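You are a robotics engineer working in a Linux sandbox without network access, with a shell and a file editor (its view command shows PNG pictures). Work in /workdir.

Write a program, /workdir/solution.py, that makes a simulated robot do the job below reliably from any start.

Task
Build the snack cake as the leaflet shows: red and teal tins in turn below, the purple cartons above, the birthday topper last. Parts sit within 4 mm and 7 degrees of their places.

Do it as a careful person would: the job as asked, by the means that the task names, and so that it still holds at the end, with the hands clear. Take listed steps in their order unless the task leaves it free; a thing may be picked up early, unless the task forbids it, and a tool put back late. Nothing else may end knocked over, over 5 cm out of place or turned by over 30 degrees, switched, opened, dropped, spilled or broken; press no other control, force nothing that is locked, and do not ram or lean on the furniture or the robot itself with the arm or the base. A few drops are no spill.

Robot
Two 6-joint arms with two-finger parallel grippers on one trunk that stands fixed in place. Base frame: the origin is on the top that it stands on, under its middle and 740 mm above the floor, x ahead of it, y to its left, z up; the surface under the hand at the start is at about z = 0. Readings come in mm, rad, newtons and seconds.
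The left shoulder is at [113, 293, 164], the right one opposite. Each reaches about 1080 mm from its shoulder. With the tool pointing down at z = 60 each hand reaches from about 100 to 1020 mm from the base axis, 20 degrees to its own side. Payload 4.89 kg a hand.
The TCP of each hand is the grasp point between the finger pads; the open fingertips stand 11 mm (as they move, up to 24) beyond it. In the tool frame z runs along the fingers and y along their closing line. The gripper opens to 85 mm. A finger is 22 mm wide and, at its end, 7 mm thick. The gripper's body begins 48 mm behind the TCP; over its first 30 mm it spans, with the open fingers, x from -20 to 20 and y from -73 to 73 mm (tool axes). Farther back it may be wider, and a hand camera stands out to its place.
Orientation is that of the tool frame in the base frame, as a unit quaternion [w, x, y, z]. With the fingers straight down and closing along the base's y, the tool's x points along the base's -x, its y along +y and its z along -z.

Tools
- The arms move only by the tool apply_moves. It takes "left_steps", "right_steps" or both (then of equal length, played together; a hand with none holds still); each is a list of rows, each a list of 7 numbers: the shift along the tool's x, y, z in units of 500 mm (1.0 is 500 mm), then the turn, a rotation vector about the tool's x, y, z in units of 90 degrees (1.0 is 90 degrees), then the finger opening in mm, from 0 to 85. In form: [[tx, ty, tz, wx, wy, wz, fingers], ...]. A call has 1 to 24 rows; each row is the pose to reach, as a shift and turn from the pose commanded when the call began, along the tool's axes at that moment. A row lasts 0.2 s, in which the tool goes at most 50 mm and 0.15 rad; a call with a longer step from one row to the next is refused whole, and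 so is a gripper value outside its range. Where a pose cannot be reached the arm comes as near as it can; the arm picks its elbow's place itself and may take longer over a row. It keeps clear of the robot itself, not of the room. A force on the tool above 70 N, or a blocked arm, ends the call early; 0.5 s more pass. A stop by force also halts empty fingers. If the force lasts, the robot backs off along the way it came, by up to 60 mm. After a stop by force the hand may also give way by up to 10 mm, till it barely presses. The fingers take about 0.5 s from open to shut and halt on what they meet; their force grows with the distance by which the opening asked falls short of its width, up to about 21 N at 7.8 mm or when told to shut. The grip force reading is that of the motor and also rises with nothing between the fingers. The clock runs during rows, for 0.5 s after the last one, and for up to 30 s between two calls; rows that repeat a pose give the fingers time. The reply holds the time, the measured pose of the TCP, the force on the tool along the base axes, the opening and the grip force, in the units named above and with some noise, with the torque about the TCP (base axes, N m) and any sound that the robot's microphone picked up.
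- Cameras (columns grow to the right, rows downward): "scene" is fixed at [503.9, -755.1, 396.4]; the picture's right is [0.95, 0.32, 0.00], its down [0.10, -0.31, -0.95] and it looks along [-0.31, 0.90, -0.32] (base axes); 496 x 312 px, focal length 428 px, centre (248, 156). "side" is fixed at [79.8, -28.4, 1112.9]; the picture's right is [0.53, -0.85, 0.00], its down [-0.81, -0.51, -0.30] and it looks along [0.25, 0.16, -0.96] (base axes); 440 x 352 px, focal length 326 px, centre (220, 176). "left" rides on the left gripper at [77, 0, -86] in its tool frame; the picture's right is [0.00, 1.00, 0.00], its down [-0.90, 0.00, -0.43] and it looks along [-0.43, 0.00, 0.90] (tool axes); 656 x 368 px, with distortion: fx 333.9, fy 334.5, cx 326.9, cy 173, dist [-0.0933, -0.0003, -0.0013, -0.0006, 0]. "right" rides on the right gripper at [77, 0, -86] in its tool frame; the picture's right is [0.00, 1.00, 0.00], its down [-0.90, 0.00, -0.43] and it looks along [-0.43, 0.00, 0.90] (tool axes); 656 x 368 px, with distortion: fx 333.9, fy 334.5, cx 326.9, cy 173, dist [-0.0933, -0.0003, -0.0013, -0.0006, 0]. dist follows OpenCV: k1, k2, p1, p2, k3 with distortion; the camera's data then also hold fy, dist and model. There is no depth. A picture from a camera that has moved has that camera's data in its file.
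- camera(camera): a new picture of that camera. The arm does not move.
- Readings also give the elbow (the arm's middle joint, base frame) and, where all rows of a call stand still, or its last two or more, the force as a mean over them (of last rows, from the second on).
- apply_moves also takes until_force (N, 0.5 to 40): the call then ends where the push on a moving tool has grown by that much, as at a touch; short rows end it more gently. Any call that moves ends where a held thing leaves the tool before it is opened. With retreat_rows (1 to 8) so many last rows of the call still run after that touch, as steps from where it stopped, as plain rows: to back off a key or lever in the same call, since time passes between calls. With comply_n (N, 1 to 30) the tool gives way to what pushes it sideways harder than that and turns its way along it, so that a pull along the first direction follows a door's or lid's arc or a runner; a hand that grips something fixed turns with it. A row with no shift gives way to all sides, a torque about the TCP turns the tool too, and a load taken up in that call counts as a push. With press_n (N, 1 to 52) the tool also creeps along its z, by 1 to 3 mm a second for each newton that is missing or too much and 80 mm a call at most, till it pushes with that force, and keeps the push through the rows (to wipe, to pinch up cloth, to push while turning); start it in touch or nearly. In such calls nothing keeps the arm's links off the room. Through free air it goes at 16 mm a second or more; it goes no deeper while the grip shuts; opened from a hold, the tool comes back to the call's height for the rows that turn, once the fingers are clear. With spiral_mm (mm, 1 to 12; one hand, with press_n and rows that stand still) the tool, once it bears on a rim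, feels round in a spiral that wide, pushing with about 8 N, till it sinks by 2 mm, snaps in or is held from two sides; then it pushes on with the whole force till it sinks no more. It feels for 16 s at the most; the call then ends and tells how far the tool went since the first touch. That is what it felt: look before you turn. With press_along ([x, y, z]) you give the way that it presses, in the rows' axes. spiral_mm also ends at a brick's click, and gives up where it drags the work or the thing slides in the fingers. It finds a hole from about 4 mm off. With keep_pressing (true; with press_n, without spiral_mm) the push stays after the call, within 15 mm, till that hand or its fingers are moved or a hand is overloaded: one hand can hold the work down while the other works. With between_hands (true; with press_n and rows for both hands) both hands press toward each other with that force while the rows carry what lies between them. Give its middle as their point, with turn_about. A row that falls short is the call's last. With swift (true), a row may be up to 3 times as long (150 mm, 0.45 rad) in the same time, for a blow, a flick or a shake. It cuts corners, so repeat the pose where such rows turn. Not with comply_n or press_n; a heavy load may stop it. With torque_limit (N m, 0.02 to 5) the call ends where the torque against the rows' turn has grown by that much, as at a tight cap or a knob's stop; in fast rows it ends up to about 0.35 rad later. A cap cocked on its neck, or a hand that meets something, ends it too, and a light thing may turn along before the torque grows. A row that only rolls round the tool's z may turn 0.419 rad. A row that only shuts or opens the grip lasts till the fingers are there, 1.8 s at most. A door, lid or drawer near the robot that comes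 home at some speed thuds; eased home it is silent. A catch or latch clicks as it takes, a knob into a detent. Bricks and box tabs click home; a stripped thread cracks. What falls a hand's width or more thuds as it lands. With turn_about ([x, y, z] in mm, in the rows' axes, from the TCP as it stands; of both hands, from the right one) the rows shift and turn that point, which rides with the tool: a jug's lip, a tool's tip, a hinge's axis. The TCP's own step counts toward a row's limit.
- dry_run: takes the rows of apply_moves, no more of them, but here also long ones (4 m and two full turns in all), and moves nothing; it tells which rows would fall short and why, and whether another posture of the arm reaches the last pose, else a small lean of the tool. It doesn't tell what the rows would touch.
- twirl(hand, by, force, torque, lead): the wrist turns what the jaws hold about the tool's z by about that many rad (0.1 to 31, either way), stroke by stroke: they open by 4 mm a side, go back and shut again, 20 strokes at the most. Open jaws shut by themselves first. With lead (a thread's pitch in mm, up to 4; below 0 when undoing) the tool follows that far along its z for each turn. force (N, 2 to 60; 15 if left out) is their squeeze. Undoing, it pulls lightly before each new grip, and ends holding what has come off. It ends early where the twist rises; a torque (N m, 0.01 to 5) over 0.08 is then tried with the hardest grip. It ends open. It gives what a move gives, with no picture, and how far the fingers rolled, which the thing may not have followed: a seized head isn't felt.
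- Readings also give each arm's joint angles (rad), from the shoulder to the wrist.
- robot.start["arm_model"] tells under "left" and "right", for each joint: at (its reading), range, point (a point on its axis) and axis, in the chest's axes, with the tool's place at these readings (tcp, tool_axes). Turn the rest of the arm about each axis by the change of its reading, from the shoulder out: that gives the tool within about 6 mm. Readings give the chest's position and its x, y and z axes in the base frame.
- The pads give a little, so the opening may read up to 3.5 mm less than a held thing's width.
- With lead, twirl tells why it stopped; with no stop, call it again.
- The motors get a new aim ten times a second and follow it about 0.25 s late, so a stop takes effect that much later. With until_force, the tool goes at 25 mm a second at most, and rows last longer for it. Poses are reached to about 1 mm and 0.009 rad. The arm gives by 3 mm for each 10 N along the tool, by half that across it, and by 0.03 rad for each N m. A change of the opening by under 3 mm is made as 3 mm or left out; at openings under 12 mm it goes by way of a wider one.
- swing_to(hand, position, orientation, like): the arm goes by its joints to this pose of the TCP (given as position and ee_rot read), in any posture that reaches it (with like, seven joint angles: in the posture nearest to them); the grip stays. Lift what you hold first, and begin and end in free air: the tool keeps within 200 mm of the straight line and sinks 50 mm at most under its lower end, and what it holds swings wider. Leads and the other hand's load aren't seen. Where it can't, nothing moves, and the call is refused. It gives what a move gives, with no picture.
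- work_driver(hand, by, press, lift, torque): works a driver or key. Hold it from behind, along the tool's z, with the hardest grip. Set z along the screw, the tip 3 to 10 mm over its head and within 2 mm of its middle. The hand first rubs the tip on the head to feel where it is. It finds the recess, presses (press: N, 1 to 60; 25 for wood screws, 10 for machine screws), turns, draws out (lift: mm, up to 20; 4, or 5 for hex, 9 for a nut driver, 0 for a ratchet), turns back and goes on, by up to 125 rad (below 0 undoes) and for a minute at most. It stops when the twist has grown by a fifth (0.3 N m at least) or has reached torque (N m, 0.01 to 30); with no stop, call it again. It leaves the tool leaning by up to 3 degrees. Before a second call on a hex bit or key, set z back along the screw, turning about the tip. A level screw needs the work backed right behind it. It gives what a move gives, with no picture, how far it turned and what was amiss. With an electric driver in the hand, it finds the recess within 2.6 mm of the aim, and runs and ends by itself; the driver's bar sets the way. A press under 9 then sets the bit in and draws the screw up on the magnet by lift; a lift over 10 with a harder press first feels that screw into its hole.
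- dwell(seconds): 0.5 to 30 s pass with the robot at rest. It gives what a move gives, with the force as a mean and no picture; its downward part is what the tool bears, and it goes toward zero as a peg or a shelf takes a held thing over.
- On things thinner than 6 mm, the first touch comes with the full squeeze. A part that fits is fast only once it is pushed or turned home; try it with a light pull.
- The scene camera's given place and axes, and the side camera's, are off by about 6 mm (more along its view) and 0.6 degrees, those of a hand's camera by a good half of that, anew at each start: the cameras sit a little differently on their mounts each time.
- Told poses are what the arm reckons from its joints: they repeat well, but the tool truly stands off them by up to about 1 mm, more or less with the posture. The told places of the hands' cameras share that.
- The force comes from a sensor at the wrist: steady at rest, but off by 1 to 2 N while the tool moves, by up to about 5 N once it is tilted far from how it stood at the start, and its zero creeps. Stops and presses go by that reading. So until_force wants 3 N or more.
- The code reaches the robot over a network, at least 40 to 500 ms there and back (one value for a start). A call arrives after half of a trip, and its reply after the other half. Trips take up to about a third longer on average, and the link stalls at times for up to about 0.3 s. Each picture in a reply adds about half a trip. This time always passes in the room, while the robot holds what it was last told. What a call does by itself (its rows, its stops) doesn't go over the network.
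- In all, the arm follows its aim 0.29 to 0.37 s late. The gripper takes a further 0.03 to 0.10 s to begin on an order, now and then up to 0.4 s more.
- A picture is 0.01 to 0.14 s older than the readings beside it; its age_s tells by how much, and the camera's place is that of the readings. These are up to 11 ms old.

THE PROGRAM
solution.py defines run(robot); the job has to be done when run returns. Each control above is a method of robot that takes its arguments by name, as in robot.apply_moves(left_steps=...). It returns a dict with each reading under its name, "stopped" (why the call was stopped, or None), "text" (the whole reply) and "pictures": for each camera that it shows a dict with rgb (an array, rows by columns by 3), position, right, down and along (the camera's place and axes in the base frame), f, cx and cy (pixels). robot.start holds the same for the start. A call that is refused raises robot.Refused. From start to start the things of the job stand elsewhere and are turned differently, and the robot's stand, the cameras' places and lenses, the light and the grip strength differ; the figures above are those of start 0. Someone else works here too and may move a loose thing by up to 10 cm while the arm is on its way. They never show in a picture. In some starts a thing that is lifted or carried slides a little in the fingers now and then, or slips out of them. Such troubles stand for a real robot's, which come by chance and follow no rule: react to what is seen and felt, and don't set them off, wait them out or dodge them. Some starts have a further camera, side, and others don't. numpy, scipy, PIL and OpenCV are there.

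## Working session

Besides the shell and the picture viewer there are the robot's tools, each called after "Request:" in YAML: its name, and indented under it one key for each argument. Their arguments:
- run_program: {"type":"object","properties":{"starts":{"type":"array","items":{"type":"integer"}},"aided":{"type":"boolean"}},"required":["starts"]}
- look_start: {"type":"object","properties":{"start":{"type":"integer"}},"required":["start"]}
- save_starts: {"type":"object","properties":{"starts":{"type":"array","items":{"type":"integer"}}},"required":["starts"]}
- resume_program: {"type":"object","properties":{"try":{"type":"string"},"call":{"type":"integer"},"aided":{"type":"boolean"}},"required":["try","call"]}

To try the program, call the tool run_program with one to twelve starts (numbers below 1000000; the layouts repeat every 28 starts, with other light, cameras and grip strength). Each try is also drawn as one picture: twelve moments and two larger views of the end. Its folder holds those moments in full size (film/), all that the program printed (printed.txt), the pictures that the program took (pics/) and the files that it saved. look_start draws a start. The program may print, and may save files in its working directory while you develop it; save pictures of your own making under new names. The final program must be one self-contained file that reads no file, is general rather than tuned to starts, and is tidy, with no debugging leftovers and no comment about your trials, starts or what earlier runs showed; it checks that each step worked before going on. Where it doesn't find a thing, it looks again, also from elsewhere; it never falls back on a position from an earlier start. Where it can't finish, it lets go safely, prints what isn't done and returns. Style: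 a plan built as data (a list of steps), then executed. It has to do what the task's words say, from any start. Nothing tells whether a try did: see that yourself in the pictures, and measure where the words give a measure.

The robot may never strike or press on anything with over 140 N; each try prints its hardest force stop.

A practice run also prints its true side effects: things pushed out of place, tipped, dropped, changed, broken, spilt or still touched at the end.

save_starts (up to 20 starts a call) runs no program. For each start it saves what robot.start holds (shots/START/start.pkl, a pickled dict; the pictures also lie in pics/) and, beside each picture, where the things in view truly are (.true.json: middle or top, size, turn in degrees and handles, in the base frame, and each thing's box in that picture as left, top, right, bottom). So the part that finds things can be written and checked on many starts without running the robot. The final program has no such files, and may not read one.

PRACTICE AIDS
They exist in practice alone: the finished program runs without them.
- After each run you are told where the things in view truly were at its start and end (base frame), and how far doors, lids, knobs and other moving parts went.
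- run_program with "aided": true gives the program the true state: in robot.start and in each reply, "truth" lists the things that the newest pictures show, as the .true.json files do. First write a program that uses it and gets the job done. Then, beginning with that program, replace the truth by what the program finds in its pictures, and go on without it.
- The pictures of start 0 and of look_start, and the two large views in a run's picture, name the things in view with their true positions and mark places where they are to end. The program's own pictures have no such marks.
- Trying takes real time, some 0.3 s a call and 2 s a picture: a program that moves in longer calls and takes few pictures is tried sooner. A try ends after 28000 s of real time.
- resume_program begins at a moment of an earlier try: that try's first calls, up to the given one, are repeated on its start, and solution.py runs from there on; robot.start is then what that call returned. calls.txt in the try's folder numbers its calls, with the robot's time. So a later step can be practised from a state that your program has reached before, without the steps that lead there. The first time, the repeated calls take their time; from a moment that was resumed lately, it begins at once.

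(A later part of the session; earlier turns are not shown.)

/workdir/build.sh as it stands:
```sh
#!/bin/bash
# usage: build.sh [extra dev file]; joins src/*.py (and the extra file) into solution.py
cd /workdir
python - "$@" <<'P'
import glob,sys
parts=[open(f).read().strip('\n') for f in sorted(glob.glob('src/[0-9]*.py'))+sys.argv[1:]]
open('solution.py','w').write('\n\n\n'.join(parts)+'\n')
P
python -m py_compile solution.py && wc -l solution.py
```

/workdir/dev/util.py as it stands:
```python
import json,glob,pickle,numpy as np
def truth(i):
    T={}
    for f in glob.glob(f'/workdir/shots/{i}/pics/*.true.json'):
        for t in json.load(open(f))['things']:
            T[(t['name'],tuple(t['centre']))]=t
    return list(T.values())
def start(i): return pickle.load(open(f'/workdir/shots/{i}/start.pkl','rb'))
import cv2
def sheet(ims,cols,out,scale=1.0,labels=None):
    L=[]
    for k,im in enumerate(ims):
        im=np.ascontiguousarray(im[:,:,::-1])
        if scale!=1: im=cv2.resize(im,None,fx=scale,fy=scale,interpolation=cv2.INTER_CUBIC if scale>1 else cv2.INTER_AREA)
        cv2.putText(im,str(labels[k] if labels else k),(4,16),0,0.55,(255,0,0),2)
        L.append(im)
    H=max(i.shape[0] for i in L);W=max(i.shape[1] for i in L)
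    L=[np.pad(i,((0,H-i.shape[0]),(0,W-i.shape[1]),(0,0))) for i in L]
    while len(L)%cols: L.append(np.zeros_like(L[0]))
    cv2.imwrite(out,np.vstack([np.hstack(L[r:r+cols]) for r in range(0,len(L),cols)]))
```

```bash
cd /workdir; cat src/90_build.py dev/t_plan.py dev/x_aid.py dev/load.py dev/why.py
```

```text
# ---------------------------------------------------------------- building

IN_HAND = np.array([4, 0.3, 4, 0.004, 0.08, 0.008])
IN_SOCKET = np.array([0.8, 0.8, 0.5, 0.003, 0.003, 0.02])
ON_CAKE = np.array([3, 3, 2, 0.03, 0.03, 0.05])
CAKE_SLACK = np.array([3, 3, 1, 0, 0, 0.04])
TOUCH, MAX_SETBACKS = 4.0, 20


class Builder:
    def __init__(self, robot, plan):
        self.cell = Cell(robot, [LEAFLET, BOARD] + [step.kind for step in plan])
        self.plan, self.parts, self.cake = plan, [Thing(BOARD, pose())], self.cell.lost[1]

    def base(self, step):
        return next(part for part in self.parts if part.kind is step.base)

    def seat(self, step):
        return self.cake.pose @ self.base(step).pose @ step.seat

    def prepare(self):
        cell = self.cell
        cell.survey()
        if cell.lost:
            cell.search()
        for arm in cell.arms:
            cell.calibrate(arm)
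        if self.cake.pose[1, 0] > 0:
            self.cake.pose = self.cake.pose @ pose(turn=spin("z", 180))

    # -- choosing

    def first_workable(self, things, seat):
        """The best grasp that brings one of the things to a seat, or None.

        A thing that a shoulder could get in the way of is preferred.
        """
        shoulder = self.cell.nearest_arm(self.cake.pose[:3, 3]).linkage.shoulder

        def rank(grasp):
            x, y, _ = (grasp.thing.pose[:3, 3] - shoulder) * np.sign(shoulder)
            return grasp.cost - 6 * max(math.atan2(y, x), 0)

        offers = heapq.merge(*(grasps(self.cell.arms, thing, seat) for thing in things), key=rank)
        return next(filter(self.has_way, itertools.islice(offers, 12)), None)

    def has_way(self, grasp):
        arm, thing = grasp.arm, grasp.thing
        taking, setting = thing.pose @ grasp.tool, grasp.seat @ grasp.tool
        arm.other.make_way([taking, setting])
        trial = copy.copy(arm)
        try:
            trial.span = grasp.width + SPARE_OPENING
            trial.route(arm.aim, taking)
            trial.span = grasp.width
            trial.load, trial.grip = thing, inverse(grasp.tool)
            trial.route(taking, setting)
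        except Trouble:
            return False
        return True

    def free_spots(self, thing):
        """Upright poses on open table, out of the shoulders' way, for putting a thing aside."""
        cell, spots = self.cell, table_grid(30)
        solids = [s for other in cell.things if other is not thing for s in other.solids("hull")]
        room = nearest(solids, spots[:, None] + 20 * UP, np.zeros(1), 200)[:, 0] - thing.kind.tell.half[0]
        reach = np.array([norm(spots - arm.linkage.shoulder * (1, 1, 0), axis=1) for arm in cell.arms])
        known = [t.pose[1, 3] for t in cell.things + [thing] if t.kind.holds or t is self.cake]
        usable = ((room > 25) & (reach.min(0) > 260) & (spots[:, 0] > 120) & (spots[:, 0] < 520)
                  & (spots[:, 1] > min(*known, -300)) & (spots[:, 1] < max(*known, 300)))
        merit = np.minimum(room, 80) - 0.2 * np.maximum(reach.max(0) - 650, 0) - 0.02 * reach.max(0)
        chosen = []
        for k in np.flatnonzero(usable)[np.argsort(-merit[usable])]:
            if all(norm(spots[k] - spot) > 90 for spot in [*chosen, thing.pose[:3, 3]]):
                chosen.append(spots[k])
        return [pose(spot) for spot in chosen[:4]]

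    def hindrances(self, step):
        """Parts whose moving would open a way to do a step."""
        cell = self.cell
        wanted = cell.all(step.kind)
        hubs = [t.pose[:3, 3] for t in wanted] + [arm.linkage.shoulder for arm in cell.arms]
        for thing in sorted(cell.things, key=lambda t: norm(hubs - t.pose[:3, 3], axis=1).min()):
            if thing.kind.holds and thing not in wanted:
                cell.things.remove(thing)
                helps = any(next(grasps(cell.arms, t, self.seat(step)), None) for t in wanted)
                cell.things.append(thing)
                if helps:
                    yield thing

    def choose(self, steps):
        """A step and a grasp for it; failing that, no step and a grasp that puts a part aside."""
        shoulder = self.cell.nearest_arm(self.cake.pose[:3, 3]).linkage.shoulder
        steps = sorted(steps, key=lambda step: -norm(self.seat(step)[:3, 3] - shoulder))
        for step in steps:
            grasp = self.first_workable(self.cell.all(step.kind), self.seat(step))
            if grasp:
                return step, grasp
        for thing in itertools.chain(self.hindrances(steps[0]), self.cell.all(steps[0].kind)):
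            for spot in self.free_spots(thing) if thing.kind is not TOPPER else ():
                grasp = self.first_workable([thing], spot)
                if grasp:
                    return None, grasp
        raise Trouble(f"no arm can bring the {steps[0].kind.name} to its place")

    # -- taking

    def take(self, grasp):
        arm, thing, cell = grasp.arm, grasp.thing, self.cell
        arm.fingers(grasp.width + SPARE_OPENING)
        view = cell.vantage(arm, thing, thing.pose @ grasp.tool @ pose(-70 * UP))
        cell.review(view, thing.pose[:3, 3])
        if cell.lost:
            raise Trouble("a part has been moved")
        tool = thing.pose @ grasp.tool
        if strain(arm, [tool], grasp.width, thing, arm.free_pans())[0] == np.inf:
            raise Trouble("there is no room for the fingers")
        legs = arm.route(arm.aim, tool)
        arm.follow(legs[:-1])
        arm.follow(legs[-1:], 12, until_force=6)
        cell.review(arm.look(), thing.pose[:3, 3])
        if thing in cell.lost or norm(change(tool, thing.pose @ grasp.tool)[:3]) > 4:
            raise Trouble("the part is not between the fingers")
        arm.close_on(grasp.width, thing.kind.soft)
        arm.load, arm.grip = thing, inverse(grasp.tool)

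    # -- setting down

    def check_load(self, arm, view):
        before = arm.grip
        score = fit([arm.load], [view], self.cell.things, IN_HAND, view.tool, reach=24)
        arm.grip = inverse(view.tool) @ arm.load.pose
        log("  load", score, change(pose(), arm.grip @ inverse(before)))

    def check_cake(self, step, view):
        """Measures where the cake stands, and then the step's base on it."""
        cake, base, before = self.cake, self.base(step), self.cake.pose
        share, count = fit([cake], [view], self.cell.things, CAKE_SLACK)
        log("  cake", (share, count), change(before, cake.pose))
        if count < 40 or share < 0.4:
            cake.pose = before
        if count > 100 and share < 0.25:
            self.cell.lose(cake)
            raise Trouble("the cake has been moved")
        if base.kind is not BOARD:
            rest = Thing(assembly([part for part in self.parts if part is not base]), cake.pose)
            trial = Thing(base.kind, cake.pose @ base.pose)
            scene = [rest] + [thing for thing in self.cell.things if thing is not cake]
            share, count = fit([trial], [view], scene, IN_SOCKET, reach=5)
            log("  base", (share, count), change(cake.pose @ base.pose, trial.pose))
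            if count > 40 and share > 0.5:
                base.pose = inverse(cake.pose) @ trial.pose
                cake.kind = assembly(self.parts)

    def lower(self, arm, seat, depth, feel):
        """Lowers the load from above its seat till it bears; returns whether it went in."""
        def tool(height):
            return shifted(seat, height * UP) @ inverse(arm.grip)

        def height():
            return (arm.pose @ arm.grip)[2, 3] - seat[2, 3]

        arm.glide(tool(depth + 3), until_force=TOUCH)
        log("  aim", change(arm.pose @ arm.grip, tool(depth + 3) @ arm.grip))
        stopped = arm.play(between(arm.aim, tool(-4), 2.0)[1:], until_force=TOUCH)
        log("  touch", bool(stopped), height(), arm.read("force"), arm.read("moment"))
        if height() > 4 and feel and arm.holds():
            down = [float(x) for x in arm.aim[:3, :3].T @ -UP]
            stopped = arm.play([arm.aim] * 3, press_n=5, spiral_mm=4, press_along=down)
            log("  spiral", stopped, height(), arm.read("force"), self.cell.reading["text"][-200:])
        if not arm.holds():
            raise Trouble("the part slipped out of the fingers")
        return height() < 4

    def let_go(self, arm):
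        arm.fingers(arm.gap + SPARE_OPENING)
        arm.load = None

    def insert(self, step, grasp):
        arm, cell, thing = grasp.arm, self.cell, grasp.thing
        turn = around(0, heading(inverse(self.seat(step)) @ grasp.seat))
        if step.kind.period:
            turn = min(alike(step.kind), key=lambda t: abs(wrapped(heading(t) - heading(turn))))

        def above(height):
            return shifted(self.seat(step) @ turn, (step.depth + height) * UP) @ inverse(arm.grip)

        for attempt in range(4):
            view = cell.vantage(arm, self.cake, above(18))
            self.check_load(arm, view)
            self.check_cake(step, view)
            arm.go(above(6))
            view = arm.look()
            self.check_load(arm, view)
            self.check_cake(step, view)
            if self.lower(arm, self.seat(step) @ turn, step.depth, attempt > 0):
                break
        else:
            raise Trouble(f"the {step.kind.name} does not go into its place")
        self.let_go(arm)
        thing.pose = seat = self.seat(step) @ turn
        view = cell.vantage(arm, thing, arm.aim @ pose(-60 * UP))
        share, count = fit([thing], [view], cell.things, ON_CAKE)
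        off = change(seat, thing.pose)
        log("  placed", (share, count), off)
        if count > 30 and share < 0.25:
            cell.lose(thing)
            raise Trouble(f"the {step.kind.name} did not stay in its place")
        if norm(off[:3]) > 4 or norm(off[3:]) > 0.11:
            raise Trouble(f"the {step.kind.name} does not sit right")
        step.part = Thing(step.kind, self.base(step).pose @ step.seat @ turn)
        self.parts.append(step.part)
        cell.things.remove(thing)
        self.cake.kind = assembly(self.parts)

    def put_down(self, arm, seat):
        """Stands the load on the table."""
        view = self.cell.vantage(arm, Thing(BOARD, seat), shifted(seat, 60 * UP) @ inverse(arm.grip))
        self.check_load(arm, view)
        arm.go(shifted(seat, 10 * UP) @ inverse(arm.grip))
        if not self.lower(arm, seat, 4, False):
            raise Trouble("something is in the way on the table")
        arm.load.pose = seat
        self.let_go(arm)

    def unload(self, arm):
        """Frees a hand after a setback: a part that it still holds is stood on the table."""
        if arm.load and not arm.holds():
            arm.load.pose = arm.pose @ arm.grip
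            self.cell.lose(arm.load)
            arm.load = None
        if not arm.load:
            if arm.holds():
                self.let_go(arm)
            return
        seats = [spot @ around(0, heading(arm.pose @ arm.grip) + turn) @ pose(arm.load.kind.foot * UP)
                 for spot in self.free_spots(arm.load) for turn in (0, 45, -45, 90, -90, 180)]
        tools = [seat @ inverse(arm.grip) for seat in seats]
        costs = strain(arm, tools, arm.gap, None, arm.free_pans())
        if not len(seats) or costs.min() == np.inf:
            raise Trouble("there is no place to put the part down")
        arm.other.make_way([tools[costs.argmin()]])
        self.put_down(arm, seats[costs.argmin()])

    # -- the whole job

    def open_steps(self):
        todo = [step for step in self.plan if not step.part]
        return [step for step in todo if step.stage == todo[0].stage]

    def advance(self):
        """Does the next step, or what has to be done to make it possible."""
        cell = self.cell
        for arm in cell.arms:
            self.unload(arm)
        if cell.lost:
            cell.search()
        step, grasp = self.choose(self.open_steps())
        log("==", grasp.thing.kind.name, bool(step), grasp.arm.side, grasp.cost, 180 - lean(grasp.tool), cell.reading["clock"])
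        self.take(grasp)
        if step:
            self.insert(step, grasp)
        else:
            self.put_down(grasp.arm, grasp.seat)
        return bool(step)

    def build(self):
        self.prepare()
        setbacks = 0
        while self.open_steps() and setbacks < MAX_SETBACKS:
            try:
                setbacks += not self.advance()
            except Trouble as trouble:
                log("TROUBLE", trouble)
                setbacks += 1


def run(robot):
    Builder(robot, make_plan()).build()
from load import *
import load
exec(open('why.py').read())
class Fake:
    class Refused(Exception): pass
    def __init__(s,i):
        s.start=start(i);s.r=dict(s.start);s.n=0;s.rows=0
    def apply_moves(s,**kw):
        for a in s.cell.arms:
            rows=kw.get(a.side+'_steps')
            if rows is None: continue
            r=np.array(rows[-1]);T=a.pose@nudged(pose(),np.r_[r[:3]*500,r[3:6]*np.pi/2]);q=a.linkage.joints(T)[0];s.n+=1;s.rows+=len(rows)
            P=[pose()]+[nudged(pose(),np.r_[np.array(x[:3])*500,np.array(x[3:6])*np.pi/2]) for x in rows]
            for A,B in zip(P,P[1:]): d=change(A,B);assert norm(d[:3])<=50 and norm(d[3:])<=.15,d
            s.r={**s.r,a.side+'_position':T[:3,3],a.side+'_ee_rot':np.roll(Rotation.from_matrix(T[:3,:3]).as_quat(),1),a.side+'_joint angles':np.insert(q,2,0),a.side+'_finger_gap':r[6],'stopped':None}
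        return s.r
OUT=[]
def log(*a):
    if a[0]=='==': OUT.append(f"{a[1][:3]}{'' if a[2] else '>'}{a[3][0].upper()}{a[5]:.0f}/{a[4]:.0f}")
    elif a[0] in('TROUBLE','no look'): OUT.append(f'[{a[1]}]')
load.log=log;load.fit=lambda *a,**k:(1.0,100);load.MAX_SETBACKS=4
def look(self):
    v=self.outlook().imagined(self.aim);v.tool=self.aim
    if self.load: self.load.pose=self.aim@self.grip
    return v
Arm.look=look;Cell.review=lambda *a:None;Arm.close_on=lambda s,w,soft:s.fingers(w);Arm.holds=lambda s:bool(s.load)
def lower(self,arm,seat,depth,feel): arm.glide(seat@inverse(arm.grip));return True
Builder.lower=lower
def layout(i):
    T=things_of(truth(i));one=lambda k:next(t for t in T if t.kind is k);b=one(BOARD)
    if i==9: T.append(Thing(CARTON,pose((148,241,0),spin('z',89))))
    if not any(t.kind is HOLDER for t in T): T.append(Thing(HOLDER,shifted(one(TOPPER).pose,-5*UP)))
    if not any(t.kind is LEAFLET for t in T):
        pts=np.vstack([x.skin() for t in T for x in t.solids('hull')])
        for dx,dy in itertools.product((505,535),(0,-30,30,-60,60,-100,100,-150,150,-300)):
            L=Thing(LEAFLET,pose((dx,b.pose[1,3]+dy,0)))
            if min(x.distance(pts).min() for x in L.solids('hull'))>15: break
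        T.append(L)
    return T
def builder(i):
    r=Fake(i);B=Builder(r,make_plan());c=r.cell=B.cell;T=layout(i);c.things+=T;c.lost=[];B.cake=next(t for t in T if t.kind is BOARD);c.survey=lambda:None;return B
if __name__=='__main__':
  for i in map(int,sys.argv[1:]):
    B=builder(i);t0=time.time();OUT.clear();B.build()
    print(i,'OK' if not B.open_steps() else 'FAIL',*OUT,f'{time.time()-t0:.0f}s',B.cell.robot.rows,flush=True)
import pickle, traceback, time
np.set_printoptions(precision=2,suppress=True,linewidth=170)
def log(*a):
    def f(x):
        if isinstance(x,np.ndarray) and x.shape==(6,): return '['+' '.join('%.1f'%v for v in np.r_[x[:3],np.degrees(x[3:])])+']'
        if isinstance(x,tuple): return '/'.join(f(y) for y in x)
        return '%.2f'%x if isinstance(x,float) else str(x)
    LOG.append(' '.join(map(f,a)))
LOG=[];TRUTH={};VIEWS=[]
NAMES={'round cake board':BOARD,'square pillar':PILLAR,'red wafer roll tin':RED_TIN,'teal wafer roll tin':TEAL_TIN,'middle tier':MIDDLE_TIER,'plum drop carton':CARTON,'top tier':TOP_TIER,'birthday topper':TOPPER,'topper holder':HOLDER,'leaflet':LEAFLET}
class Spy:
    def __init__(s,r): s.r=r;s.start=r.start;s.Refused=r.Refused;s.note(r.start)
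    def note(s,x):
        for t in x.get('truth') or []:
            if not any(n==t['name'] and norm(np.subtract(c,t['centre']))<15 for n,c in TRUTH): TRUTH[t['name'],tuple(t['centre'])]=t
        return x
    def __getattr__(s,n): return lambda **k:s.note(getattr(s.r,n)(**k))
def _detect(self):
    for t in TRUTH.values():
        k=NAMES.get(t['name'])
        if k is None: continue
        T=pose((*t['centre'][:2],5 if k is TOPPER else 0),spin('z',t.get('yaw',0)))
        if k is LEAFLET: T=T@pose(turn=spin('z',90))@pose((-96.5,0,0))
        if k is BOARD and T[1,0]>0: T=T@pose(turn=spin('z',180))
        self.things.append(Thing(k,T))
    log('survey',len(TRUTH),self.reading['clock'])
    pickle.dump(list(TRUTH.values()),open('truth.pkl','wb'))
if 'detect' not in vars(Cell): Cell.detect=_detect
_look=Arm.look
def _look2(self):
    v=_look(self);VIEWS.append(dict(side=self.side,told=v.told,rgb=v.rgb,free=np.packbits(v.free),focal=v.focal,centre=v.centre,dist=v.dist,mount=v.camera.mount,gain=v.camera.gain,things=[(t.kind.name,t.pose,t is self.load) for t in self.cell.things]));LOG.append(f'#{len(VIEWS)-1}');return v
Arm.look=_look2
_run=run
def _alarm(*a): raise KeyboardInterrupt('watchdog')
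def run(robot):
    import signal
    try: signal.signal(signal.SIGALRM,_alarm);signal.alarm(3000)
    except Exception as e: LOG.append('no watchdog '+str(e))
    try: _run(Spy(robot))
    except BaseException: LOG.append(traceback.format_exc()[-900:]);print(LOG[-1][-200:])
    finally:
        open('log.txt','w').write('\n'.join(LOG).replace('\n#',' #')+'\n');pickle.dump(VIEWS,open('views.pkl','wb'))
import glob,pickle,time,sys,os
for _f in sorted(glob.glob('/workdir/src/[0-9]*.py')): exec(compile(open(_f).read(),_f,'exec'))
sys.path.insert(0,'/workdir/dev')
from util import truth,start,sheet
np.set_printoptions(precision=2,suppress=True,linewidth=170)
NAMES={'round cake board':BOARD,'square pillar':PILLAR,'red wafer roll tin':RED_TIN,'teal wafer roll tin':TEAL_TIN,'middle tier':MIDDLE_TIER,'plum drop carton':CARTON,'top tier':TOP_TIER,'birthday topper':TOPPER,'topper holder':HOLDER,'leaflet':LEAFLET}
def things_of(tr):
    out=[]
    for t in tr:
        k=NAMES.get(t['name'])
        if k is None: continue
        T=pose((*t['centre'][:2],5 if k is TOPPER else 0),spin('z',t.get('yaw',0)))
        if k is LEAFLET: T=T@pose(turn=spin('z',90))@pose((-96.5,0,0))
        out.append(Thing(k,T))
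    return out
def overlay(v,things,scene,z=3,crop=True):
    im=cv2.resize(v.rgb,None,fx=z,fy=z,interpolation=cv2.INTER_CUBIC);im[cv2.resize(v.free,None,fx=z,fy=z)==0]//=2;Q=[]
    for t in things:
        p,a,ti=v.edges(t,scene)
        if not len(p): continue
        o,f=peaks(v.profiles(p,a,ti,2),2);q=((v.pixels(p)+.5)*z).astype(int);Q.append(q)
        for x,g in zip(q,f&(abs(o)<1)): cv2.circle(im,x,1,(0,255,0) if g else (255,0,255),-1)
    if crop and Q:
        q=np.vstack(Q);a=np.maximum(q.min(0)-20,0);b=q.max(0)+20;im=im[a[1]:b[1],a[0]:b[0]]
    return im
KINDS={k.name:k for k in list(NAMES.values())+[STAND,UNSEEN]}
def views_of(run):
    d=glob.glob(f'/workdir/runs/{run:03d}_*')[0] if isinstance(run,int) else run
    out=[]
    for r in pickle.load(open(d+'/views.pkl','rb')):
        v=View.__new__(View);v.__dict__.update({k:r[k] for k in('side','told','rgb','focal','centre','dist')});v.tool=v.told@inverse(CAMERA)
        v.free=np.unpackbits(r['free']).reshape(v.rgb.shape[:2]);v.camera=Camera(r['mount'],r['gain']);v.things=[Thing(KINDS[n],T) for n,T,h in r['things']];v.load=next((t for t,x in zip(v.things,r['things']) if x[2]),None);out.append(v)
    return out
def parts(self,q,gap=None,cargo=None):
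    tools,rods=self.linkage.layout(q);centres,radii,limb=rod_beads(rods);hand=hand_beads(self.span if gap is None else gap)
    if cargo is not None: hand=np.vstack([hand,np.c_[cargo,np.zeros(len(cargo))]])
    centres=np.hstack([centres,carried(tools[0],hand[:,:3])[None]]);radii=np.r_[radii,hand[:,3]];limb=np.r_[limb,np.full(len(hand),HAND)];R=np.r_[LIMB_ROOM,0][limb];c={}
    def add(n,v,m=slice(None)): c[f'{n}-{limb[m][v.argmin()]}']=min(v.min(),c.get(f'{n}-{limb[m][v.argmin()]}',99))
    for t in self.cell.things:
        if t is not self.load: add(t.kind.name,nearest(t.solids('hull'),centres,radii)[0]-R)
    add('room',np.minimum(centres-ROOM_FROM,ROOM_TO-centres).min(2)[0]-radii)
    for n,b,f in(('mast',self.cell.fixtures,UPPER),('other',self.other.solids(self.other.joints)+self.other.linkage.foot,UPPER),('foot',self.linkage.foot,WRIST)): m=limb>=f;add(n,nearest(b,centres[:,m],radii[m])[0]-SELF_ROOM,m)
    for k in np.flatnonzero(ROD_LIMBS<WRIST): m=limb>=max(ROD_LIMBS[k]+2,WRIST);add(f'self{k}',rod_distance(centres[:,m],rods[:,k,0],rods[:,k,1])[0]-radii[m]-ROD_RADII[k]-SELF_ROOM,m)
    return c
def why(self,T,gap=None,cargo=None):
    q=self.linkage.joints(T)
    if np.isnan(q).any(): return 'noIK'
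    c=parts(self,q,gap,cargo);k=min(c,key=c.get);return f'{k}:{c[k]:.0f}'
```

```bash
cd /workdir; cat src/40_vision.py src/45_find.py
```

```text
# ---------------------------------------------------------------- pictures

PAINTS = {"table": (1.04, 1, 0.9), "dark": (1, 1, 1), "white": (1, 1, 1), "gold": (1.25, 1, 0.45),
          "pink": (1.5, 1, 1.15), "red": (1.9, 0.5, 0.5), "teal": (0.4, 1.1, 1.15),
          "purple": (1.1, 0.7, 1.7), "wood": (1.2, 1, 0.78), "yellow": (1.25, 1, 0.2),
          "paper": (0.96, 1, 1.08)}
PAINT_NAMES = list(PAINTS)
CHANNELS = np.array([[1, -1, 0], [0.5, 0.5, -1], [0.3, 0.4, 0.3]], np.float32)
CHROMA = np.array(list(PAINTS.values())) @ CHANNELS[:2].T


def span(start, rays, is_round, half):
    """Where rays enter and leave the endless prism of a solid's cross-section."""
    if is_round:
        a, b = (rays[:, :2] ** 2).sum(1), rays[:, :2] @ start[:2]
        root = np.sqrt(b * b - a * (start[:2] @ start[:2] - half[0] ** 2))
        return (-b - root) / a, (root - b) / a
    near, far = (-half[:2] - start[:2]) / rays[:, :2], (half[:2] - start[:2]) / rays[:, :2]
    return np.minimum(near, far).max(1), np.maximum(near, far).min(1)


def cast(eye, rays, solids):
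    """For each unit ray: the distance to what it meets, its paint and whether that is a top."""
    depth = np.full(len(rays), np.inf)
    paint, top = np.zeros(len(rays), int), np.zeros(len(rays), bool)
    for solid in solids:
        to, size = solid.frame[:3, 3] - eye, norm(solid.half)
        near = np.flatnonzero(rays @ to > math.sqrt(max(to @ to - size ** 2, 0)) - 1e-6)
        if not len(near):
            continue
        start, d = -to @ solid.frame[:3, :3], rays[near] @ solid.frame[:3, :3]
        with np.errstate(all="ignore"):
            enter, leave = span(start, d, solid.round, solid.half)
            ends = (solid.half[2] * np.array([[-1], [1]]) - start[2]) / d[:, 2]
            on_end, hit = ends.min(0) > enter, np.maximum(enter, ends.min(0))
            if solid.bore is not None:
                a, b = span(start, d, solid.round, solid.bore)
                hollow = (hit > a) & (hit < b)
                hit, on_end = np.where(hollow, b, hit), on_end & ~hollow
            met = (hit < np.minimum(leave, ends.max(0))) & (hit < depth[near]) & (hit > 0)
        near, on_end = near[met], on_end[met]
        depth[near], top[near] = hit[met], on_end & (solid.frame[2, 2] > 0.9)
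        paint[near] = np.where(on_end, *(PAINT_NAMES.index(p) for p in solid.paint))
    return depth, paint, top


def edge_points(solid, eye, step):
    """Points on a solid's edges and outline as seen from eye, and the edges' directions."""
    def spread(half):
        count = int(2 * half / step) + 1
        return (np.arange(count) + 0.5) / count * 2 - 1

    rows = []
    for half in (solid.half, solid.bore)[:1 if solid.bore is None else 2]:
        if solid.round:
            angle = np.pi * spread(np.pi * half[0])
            c, s, o = np.cos(angle), np.sin(angle), 0 * angle
            rows += [np.c_[c * half[0], s * half[0], o + z, -s, c, o] for z in (-half[2], half[2])]
            continue
        for axis, u, v in itertools.product(range(3), (-1, 1), (-1, 1)):
            w = spread(half[axis] - 0.5)[:, None] * (1 - 0.5 / half[axis])
            along = np.eye(3)[axis]
            rows.append(np.c_[(w * along + np.roll((0, u, v), axis)) * half, along + 0 * w])
    x, y, _ = carried(inverse(solid.frame), eye)
    radius, off_axis = solid.half[0], math.hypot(x, y)
    for side in (-1, 1) if solid.round and off_axis > 1.05 * radius else ():
        angle = math.atan2(y, x) + side * math.acos(radius / off_axis)
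        rows.append([(radius * math.cos(angle), radius * math.sin(angle), z, 0, 0, 1)
                     for z in spread(solid.half[2]) * solid.half[2]])
    rows = np.vstack(rows)
    return carried(solid.frame, rows[:, :3]), rows[:, 3:] @ solid.frame[:3, :3].T


@dataclass(eq=False)
class Camera:
    """What is learnt about a hand camera: how it sits on its mount and its colour cast."""
    mount: np.ndarray = field(default_factory=pose)
    gain: np.ndarray = field(default_factory=lambda: np.ones(3))

    def balance(self, views):
        """Sets the gain by the colour of the table between the two arms."""
        spots = np.array([(x, y, 0) for x in range(80, 440, 10) for y in range(-450, 520, 10)])
        rgb = np.vstack([view.lookup(view.rgb, at)[view.lookup(view.free, at) > 0]
                         for view in views for at in [view.pixels(spots)]]) + 1.0
        if len(rgb) > 100:
            self.gain = np.array(PAINTS["table"]) / np.median(rgb / rgb[:, 1:2], 0)


class View:
    """A hand camera's picture; free marks where the robot does not stand in the way."""

    def __init__(self, picture, camera, gap, beads):
        axes = np.array([picture["right"], picture["down"], picture["along"]]).T
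        self.told = pose(picture["position"], Rotation.from_matrix(axes).as_matrix())
        self.tool = self.told @ inverse(CAMERA)
        self.camera, self.rgb, self.dist = camera, picture["rgb"], picture["dist"]
        self.focal = np.array([picture["f"], picture["fy"]])
        self.centre = np.array([picture["cx"], picture["cy"]]) - 0.5
        self.free = np.zeros(self.rgb.shape[:2], np.uint8)
        self.free[3:-3, 3:-3] = 1
        for solid in finger_solids(gap):
            corners = self.pixels(solid.moved(self.tool).skin(), wide=True)
            cv2.fillConvexPoly(self.free, cv2.convexHull(corners.astype(np.int32)), 0)
        for middle, bead in zip(self.pixels(beads[:, :3], wide=True), beads):
            depth = (bead[:3] - self.eye) @ self.pose[:3, 2]
            if depth > bead[3] and abs(middle).max() < 900:
                cv2.circle(self.free, middle.astype(int), int(self.focal[0] * bead[3] / depth), 0, -1)

    @property
    def pose(self):
        return self.told @ self.camera.mount

    @property
    def eye(self):
        return self.pose[:3, 3]

    def imagined(self, tool):
        """The view that the same camera would have from another tool pose."""
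        view = copy.copy(self)
        view.told = tool @ CAMERA
        return view

    def channels(self):
        """Two colour differences and the brightness of each pixel."""
        return cv2.transform(self.rgb.astype(np.float32), CHANNELS * self.camera.gain)

    def clarity(self, points):
        """From 0 to 1, how well a small thing at each point would show."""
        rays = self.eye - points
        far = norm(rays, axis=1)
        whole = np.min([self.lookup(self.free, self.pixels(points + by))
                        for by in ((25, 25, 0), (-25, -25, 0), (25, -25, 90), (-25, 25, 90))], 0)
        return whole * np.minimum(500 * rays[:, 2] / far ** 2, 1)

    def pixels(self, points, wide=False):
        """Where points show; those far outside are set off the picture unless wide."""
        p = carried(inverse(self.pose), points)
        x, y = (p[..., :2] / np.maximum(p[..., 2:], 1)).T
        k1, k2, p1, p2, _ = self.dist
        r = np.minimum(x * x + y * y, 2.5)
        grow = 1 + k1 * r + k2 * r * r
        flat = np.stack([x * grow + 2 * p1 * x * y + p2 * (r + 2 * x * x),
                         y * grow + 2 * p2 * x * y + p1 * (r + 2 * y * y)]).T
        if not wide:
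            flat[(r.T >= 2.5) | (p[..., 2] < 20)] = -9
        return np.clip(flat, -9, 9) * self.focal + self.centre

    def lookup(self, image, pixels):
        """Values of an image at the nearest pixels; outside, those of its border."""
        column = np.clip(pixels[..., 0] + 0.5, 0, image.shape[1] - 1).astype(int)
        return image[np.clip(pixels[..., 1] + 0.5, 0, image.shape[0] - 1).astype(int), column]

    def edges(self, thing, scene):
        """A thing's visible edges: points, shifts across them of a pixel, colour steps there."""
        eye, own = self.eye, thing.solids("looks")
        step = 4 * norm(own[-1].frame[:3, 3] - eye) / self.focal[0]
        points, along = map(np.vstack, zip(*(edge_points(s, eye, step) for s in own)))
        once = np.unique(points.round(2), axis=0, return_index=True)[1]
        points, along = points[once], along[once]
        rays = points - eye
        far = norm(rays, axis=1, keepdims=True)
        across = np.cross(rays / far, along)
        keep = (self.lookup(self.free, self.pixels(points)) > 0) & (norm(across, axis=1) > 0.2)
        points, rays, far, across = points[keep], rays[keep], far[keep], across[keep]
        across *= far / self.focal[0] / norm(across, axis=1, keepdims=True)
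        fan = (rays + across * np.array([0, -2.5, -0.7, 0.7, 2.5])[:, None, None]) / far
        solids = own + [s for other in scene if other is not thing for s in other.solids("looks")]
        depth, paint, top = (a.reshape(5, -1) for a in cast(eye, fan.reshape(-1, 3), solids))
        chroma = CHROMA[paint]
        tint = np.c_[chroma[3] - chroma[2], 0 * far]
        faint = norm(tint, axis=1) < 0.2
        tint[faint] = np.outer(top[3] * 0.5 - top[2] * 0.5, (0, 0, 1))[faint]
        plain = (norm(chroma[[1, 4]] - chroma[[2, 3]], axis=2) < 0.15).all(0)
        keep = (depth[0] > far[:, 0] - 1) & plain & tint.any(1)
        return points[keep], across[keep], tint[keep]

    def profiles(self, points, across, tint, reach):
        """How strongly the picture shows each edge at half-pixel offsets within reach."""
        offsets = np.arange(-reach - 3, reach + 3.1, 0.5)
        at = self.pixels(points)
        normal = self.pixels(points + across) - at
        along = normal[:, ::-1] * (-1, 1)
        spots = (at[:, None] + normal[:, None] * offsets[:, None]).astype(np.float32)
        image = self.channels()
        values = sum(cv2.remap(image, spots + (k * along[:, None]).astype(np.float32), None,
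                               cv2.INTER_LINEAR, borderMode=cv2.BORDER_REPLICATE) for k in (-1, 0, 1))
        colour = np.einsum("nkc,nc->nk", values, tint / (tint ** 2).sum(1, keepdims=True))
        slope = ndimage.gaussian_filter1d(colour, 1.6, axis=1, order=1)
        return (8 * slope / (values[..., 2].mean(1, keepdims=True) + 15))[:, 6:-6]


# ---------------------------------------------------------------- fitting shapes to pictures

ON_TABLE = np.array([6, 6, 0.4, 0, 0, 0.2])
MOUNT_SLACK = np.array([3, 3, 3, 0.006, 0.006, 0.006])


def leverage(points, across, frame):
    """Pixels that edges move across themselves for a shift and turn along a frame's axes."""
    push = across / (across ** 2).sum(1, keepdims=True)
    return np.c_[push @ frame[:3, :3], np.cross(points - frame[:3, 3], push) @ frame[:3, :3]]


def peaks(profiles, reach):
    """Offset of the best edge in each profile, and whether there is a clear one."""
    offsets = np.linspace(-reach, reach, profiles.shape[1])[1:-1]
    a, b, c = profiles[:, :-2], profiles[:, 1:-1], profiles[:, 2:]
    merit = ((b >= a) & (b >= c) & (b > 0.2)) * b * np.exp(-0.5 * (offsets / reach) ** 2)
    best = np.arange(len(merit)), merit.argmax(1)
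    fine = 0.25 * (a - c)[best] / np.minimum((a - 2 * b + c)[best], -1e-6)
    return offsets[best[1]] + np.clip(fine, -0.5, 0.5), merit[best] > 0


def voted(profiles, rows, reach):
    """Among many trial moves, the one that lays the most edges on edges of the picture."""
    trials = np.random.default_rng(0).normal(size=(3000, rows.shape[1]))
    trials *= np.linspace(0, 1.3, len(trials))[:, None]
    few = slice(None, None, len(rows) // 400 + 1)
    merit = np.pad(ndimage.gaussian_filter1d(np.clip(profiles[few], 0, 0.6), 2.5), ((0, 0), (1, 1)))
    column = np.clip(2 * (trials @ rows[few].T + reach) + 1.5, 0, merit.shape[1] - 1).astype(int)
    return trials[merit[np.arange(len(merit)), column].mean(1).argmax()]


def fit(things, views, scene, slack=ON_TABLE, frame=None, reach=10, mount_slack=np.zeros(6)):
    """Moves each thing till its edges lie on those in the pictures.

    slack: how far it may be off along and about the axes of frame (default: upright, at the
    thing). With mount_slack, the camera is set right too. Returns the share of the edge points
    that were found in place, and their number.
    """
    frames = [pose(t.pose[:3, 3]) if frame is None else frame for t in things]
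    first, mount = [t.pose for t in things], views[0].camera.mount
    scale = np.r_[np.tile(slack, len(things)), mount_slack]
    move = np.zeros(len(scale))
    for search in (reach, 5, 3, 2):
        rows, profiles = [], []
        for (k, thing), view in itertools.product(enumerate(things), views):
            points, across, tint = view.edges(thing, scene)
            if len(points):
                block = np.zeros((len(points), len(scale)))
                block[:, 6 * k:6 * k + 6] = leverage(points, across, frames[k])
                block[:, -6:] = -leverage(points, across, view.pose)
                rows.append(block * scale)
                profiles.append(view.profiles(points, across, tint, search))
        if not rows:
            return 0.0, 0
        rows, profiles = np.vstack(rows), np.vstack(profiles)
        offsets, found = peaks(profiles, search)
        step = 0 * move
        if search > 5:
            step = voted(profiles, rows, search)
        for _ in range(0 if search > 5 else 6):
            weight = found / (1 + ((offsets - rows @ step) / (0.25 * search)) ** 2)
            step = np.linalg.solve(rows.T * weight @ rows + np.eye(len(move)),
                                   rows.T @ (weight * offsets) - move)
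        move += step
        moves = [nudged(pose(), delta) for delta in (move * scale).reshape(-1, 6)]
        for thing, start, at, by in zip(things, first, frames, moves):
            thing.pose = at @ by @ inverse(at) @ start
        views[0].camera.mount = mount @ moves[-1]
    return float(np.mean(found & (abs(offsets - rows @ step) < 1))), len(rows)
# ---------------------------------------------------------------- finding things in pictures

TABLE_FROM, TABLE_TO = (-30, -560), (670, 1000)
HUES = {"red": (-5, 38, 0.25, 9), "wood": (34, 64, 0.13, 0.5), "gold": (58, 135, 0.15, 9),
        "teal": (-178, -125, 0.2, 9), "purple": (-95, -40, 0.2, 9), "paper": (-160, -70, 0.07, 0.3)}
CREDIBLE, CONVINCING = 1.0, 1.35


def table_grid(step):
    x, y = np.meshgrid(*(np.arange(a, b, step) for a, b in zip(TABLE_FROM, TABLE_TO)))
    return np.c_[x.ravel(), y.ravel(), np.zeros(x.size)]


def painted(view, kind):
    """1 where a view shows the colour of a kind's tell, 0 where not, nan where it can't tell."""
    channels = cv2.GaussianBlur(view.channels(), (0, 0), 1)
    tint = channels[..., :2] / (channels[..., 2:] + 5) - CHROMA[0].astype(np.float32)
    hue, strength = np.degrees(np.arctan2(tint[..., 1], tint[..., 0])), norm(tint, axis=2)
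    low, high, least, most = HUES[kind.tell.paint[0]]
    shown = (hue > low) & (hue < high) & (strength > least) & (strength < most)
    glare = ~shown & (view.rgb[..., :2].min(2) > 238)
    return np.where((view.free > 0) & ~glare, shown, np.float32("nan"))


def covered(view, things):
    """The pixels of a view that the things take up."""
    mask = np.zeros_like(view.free)
    for solid in (solid for thing in things for solid in thing.solids("hull")):
        outline = view.pixels(solid.skin())
        outline = outline[outline[:, 0] > -2000]
        if len(outline):
            cv2.fillConvexPoly(mask, cv2.convexHull(outline.astype(np.int32)), 1)
    return cv2.dilate(mask, np.ones((11, 11), np.uint8)) > 0


def likeness(kind, poses, clues):
    """For each pose: how well the colour in the clues fills the tell and ends at its outline.

    clues maps views to what painted gives. Also returns the share of the tell that each shows.
    """
    tell = kind.tell
    step = tell.half.max() / 2.5
    inner = np.vstack([replace(tell, half=share * tell.half).skin(step) for share in (0.4, 0.8)])
    wider = replace(tell, half=tell.half + np.minimum(tell.half / 2, 25))
    probes = np.vstack([inner, edge_points(wider, tell.frame[:3, 3], step)[0]])
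    points = probes @ poses[:, :3, :3].transpose(0, 2, 1) + poses[:, None, :3, 3]
    values = np.array([view.lookup(clue, view.pixels(points)) for view, clue in clues.items()])
    known, values = ~np.isnan(values), np.nan_to_num(values)
    inside, outside = slice(len(inner)), slice(len(inner), None)
    fill = values[..., inside].sum((0, 2)) / (known[..., inside].sum((0, 2)) + 1)
    spill = (values[..., outside].sum((0, 2)) + 1) / (known[..., outside].sum((0, 2)) + 2)
    return fill - spill, known.mean(2)


def places(kind, rest, clues):
    """The poses, resting this way, whose colours fit best, each with a clear view of it."""
    tell, size = kind.tell.moved(rest), kind.tell.half.max()
    spots = table_grid(np.clip(size / 6, 2.5, 12)) + tell.frame[2, 3] * UP
    spots = spots[np.any([view.lookup(ndimage.maximum_filter(clue > 0, int(size / 5) + 1) * view.free,
                                      view.pixels(spots)) for view, clue in clues.items()], 0)]
    turns = [0] if tell.round and lean(tell.frame) < 1 else range(0, 180, 15)
    if kind is LEAFLET:
        turns, spots = range(-12, 13, 4), spots[spots[:, 0] > 450]
    if not len(spots):
        return
    turned = [pose(turn=spin("z", a)) @ shifted(rest, -tell.frame[:3, 3]) for a in turns]
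    poses, spots = np.tile(turned, (len(spots), 1, 1)), np.repeat(spots, len(turns), 0)
    poses[:, :3, 3] += spots
    batches = [likeness(kind, batch, clues) for batch in np.array_split(poses, len(poses) // 2000 + 1)]
    scores, shares = (np.concatenate(parts, -1) for parts in zip(*batches))
    scores[shares.max(0) < (0.3 if kind is LEAFLET else 0.65)] = 0
    for _ in range(3):
        best = scores.argmax()
        if scores[best] < 0.25:
            return
        merits = shares[:, best] ** 4 / norm([view.eye for view in clues] - spots[best], axis=1)
        for k in np.argsort(-merits)[:2]:
            if merits[k] > 0.3 * merits.max():
                yield poses[best], list(clues)[k]
        scores[norm(spots - spots[best], axis=1) < size] = 0


def find(kind, views, scene, fallen):
    """A thing of this kind that the views show besides those of the scene, or None.

    With fallen it may also lie on its side.
    """
    clues = {view: painted(view, kind) for view in views}
    for view, clue in clues.items():
        clue[(clue > 0) & covered(view, scene)] = np.nan
    best, merit = None, CREDIBLE
    for rest in (pose(kind.foot * UP), *kind.rests * fallen):
        if lean(rest) > 1:
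            turns = (0, 180) if kind.tell.half.max() > 10 else range(0, 360, 15)
        else:
            turns = range(0, kind.period or 1, 15) if kind.tell.round and not kind.faced else (0,)
        for place, view in places(kind, rest, clues) if merit < CONVINCING else ():
            pivot = pose((place @ kind.tell.frame)[:3, 3])
            for turn in turns:
                thing = Thing(kind, pivot @ pose(turn=spin("z", turn)) @ inverse(pivot) @ place)
                share, count = fit([thing], [view], scene)
                score = share * count / (count + 10) + likeness(kind, thing.pose[None], clues)[0][0]
                if share > 0.35 and score - lean(rest) / 900 > merit:
                    best, merit = thing, score - lean(rest) / 900
    log("find", kind.name, merit, best and best.pose[:3, 3], best and lean(best.pose))
    return best


def is_gone(thing, view, scene):
    """Whether a view plainly shows that a thing is not where it was."""
    clue = painted(view, thing.kind)
    clue[covered(view, [other for other in scene if other is not thing])] = np.nan
    score, share = likeness(thing.kind, thing.pose[None], {view: clue})
    return share.max() > 0.6 and score[0] < 0.2
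```

```bash
cd /workdir; ./build.sh dev/x_aid.py
```

```text
1606 solution.py
```

Request:
run_program:
  starts: [0,3]
  aided: true

```text
start 0: the program ran to its end; ended at 1084 s after 349 calls; force stops 0; side effects: cake tin0 is still touched; picture: runs/033_start0/film.png
truly, at the start (base frame, mm): round cake board middle [364.0, 71.0, 19.0], turned 19.0 degrees; square pillar middle [432.0, 532.0, 52.0], turned 123.0 degrees; red wafer roll tin middle [188.0, 414.0, 45.0], turned 19.0 degrees; teal wafer roll tin middle [224.0, 309.0, 45.0], turned -145.0 degrees; red wafer roll tin middle [344.0, 267.0, 45.0], turned 29.0 degrees; teal wafer roll tin middle [339.0, 477.0, 45.0], turned 79.0 degrees; red wafer roll tin middle [421.0, 238.0, 45.0], turned 90.0 degrees; teal wafer roll tin middle [316.0, 395.0, 45.0], turned 19.0 degrees; middle tier middle [382.0, -205.0, 42.0], turned 20.0 degrees; plum drop carton middle [148.0, 14.0, 31.0], turned 158.0 degrees; plum drop carton middle [242.0, 229.0, 31.0], turned 176.0 degrees; plum drop carton middle [109.0, -280.0, 31.0], turned -138.0 degrees; plum drop carton middle [122.0, -196.0, 31.0], turned 5.0 degrees; top tier middle [101.0, -110.0, 22.0], turned -161.0 degrees; birthday topper middle [526.0, 317.0, 57.0], turned -80.0 degrees; leaflet middle [613.0, -8.0, 133.0], turned -91.0 degrees
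truly, at the end (base frame, mm): round cake board middle [364.0, 72.0, 19.0], turned 19.0 degrees; square pillar middle [364.0, 71.0, 68.0], turned 109.0 degrees; red wafer roll tin middle [376.0, 126.0, 64.0], turned 138.0 degrees; teal wafer roll tin middle [266.0, 125.0, 39.0], turned -76.0 degrees; red wafer roll tin middle [299.0, 49.0, 61.0], turned 34.0 degrees; teal wafer roll tin middle [351.0, 5.0, 61.0], turned 83.0 degrees; red wafer roll tin middle [415.0, 27.0, 61.0], turned 94.0 degrees; teal wafer roll tin middle [428.0, 94.0, 61.0], turned 23.0 degrees; middle tier middle [382.0, -205.0, 42.0], turned 20.0 degrees; plum drop carton middle [148.0, 14.0, 31.0], turned 158.0 degrees; plum drop carton middle [242.0, 229.0, 31.0], turned 176.0 degrees; plum drop carton middle [109.0, -280.0, 31.0], turned -138.0 degrees; plum drop carton middle [122.0, -196.0, 31.0], turned 5.0 degrees; top tier middle [101.0, -110.0, 22.0], turned -161.0 degrees; birthday topper middle [526.0, 317.0, 57.0], turned -80.0 degrees; topper holder middle [526.0, 317.0, 15.0], turned 100.0 degrees
truly, parts that move: door lever turns from 0 (shut) to 40 (open) degrees: -0 at the start, -0 to -0 on the way, -0 at the end; ceiling light switch rocker turns from -7 (shut) to 7 (open) degrees: 7 at the start, 7 to 7 on the way, 7 at the end

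start 3: the program ran to its end; ended at 679 s after 414 calls; force stops 0; side effects: cake tin5 broken; picture: runs/033_start3/film.png
truly, at the start (base frame, mm): round cake board middle [304.0, 120.0, 19.0], turned -90.0 degrees; square pillar middle [423.0, 310.0, 52.0], turned 118.0 degrees; red wafer roll tin middle [448.0, 162.0, 45.0], turned 97.0 degrees; teal wafer roll tin middle [273.0, 294.0, 45.0], turned 173.0 degrees; red wafer roll tin middle [498.0, 345.0, 45.0], turned -113.0 degrees; teal wafer roll tin middle [294.0, 462.0, 45.0], turned 49.0 degrees; red wafer roll tin middle [192.0, 336.0, 45.0], turned 170.0 degrees; teal wafer roll tin middle [592.0, 343.0, 45.0], turned -34.0 degrees; middle tier middle [321.0, -130.0, 42.0], turned -88.0 degrees; plum drop carton middle [449.0, 235.0, 31.0], turned -9.0 degrees; plum drop carton middle [248.0, -15.0, 31.0], turned -164.0 degrees; plum drop carton middle [198.0, -87.0, 31.0], turned 157.0 degrees; plum drop carton middle [209.0, -239.0, 31.0], turned 161.0 degrees; top tier middle [410.0, -290.0, 22.0], turned 8.0 degrees; birthday topper middle [381.0, 386.0, 57.0], turned -107.0 degrees; leaflet middle [616.0, 32.0, 133.0], turned -93.0 degrees
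truly, at the end (base frame, mm): round cake board middle [305.0, 121.0, 19.0], turned -90.0 degrees; square pillar middle [305.0, 121.0, 68.0], turned 90.0 degrees; red wafer roll tin middle [448.0, 162.0, 45.0], turned 97.0 degrees; teal wafer roll tin middle [273.0, 294.0, 45.0], turned 173.0 degrees; red wafer roll tin middle [498.0, 345.0, 45.0], turned -113.0 degrees; teal wafer roll tin middle [294.0, 462.0, 45.0], turned 49.0 degrees; red wafer roll tin middle [192.0, 336.0, 45.0], turned 170.0 degrees; teal wafer roll tin middle [592.0, 343.0, 45.0], turned -34.0 degrees; middle tier middle [321.0, -130.0, 42.0], turned -88.0 degrees; plum drop carton middle [449.0, 235.0, 31.0], turned -9.0 degrees; plum drop carton middle [248.0, -15.0, 31.0], turned -164.0 degrees; plum drop carton middle [198.0, -87.0, 31.0], turned 157.0 degrees; plum drop carton middle [209.0, -239.0, 31.0], turned 161.0 degrees; top tier middle [410.0, -290.0, 22.0], turned 8.0 degrees; birthday topper middle [381.0, 386.0, 57.0], turned -107.0 degrees; topper holder middle [381.0, 386.0, 15.0], turned 73.0 degrees
truly, parts that move: ceiling light switch rocker turns from -7 (shut) to 7 (open) degrees: 7 at the start, 7 to 7 on the way, 7 at the end
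```

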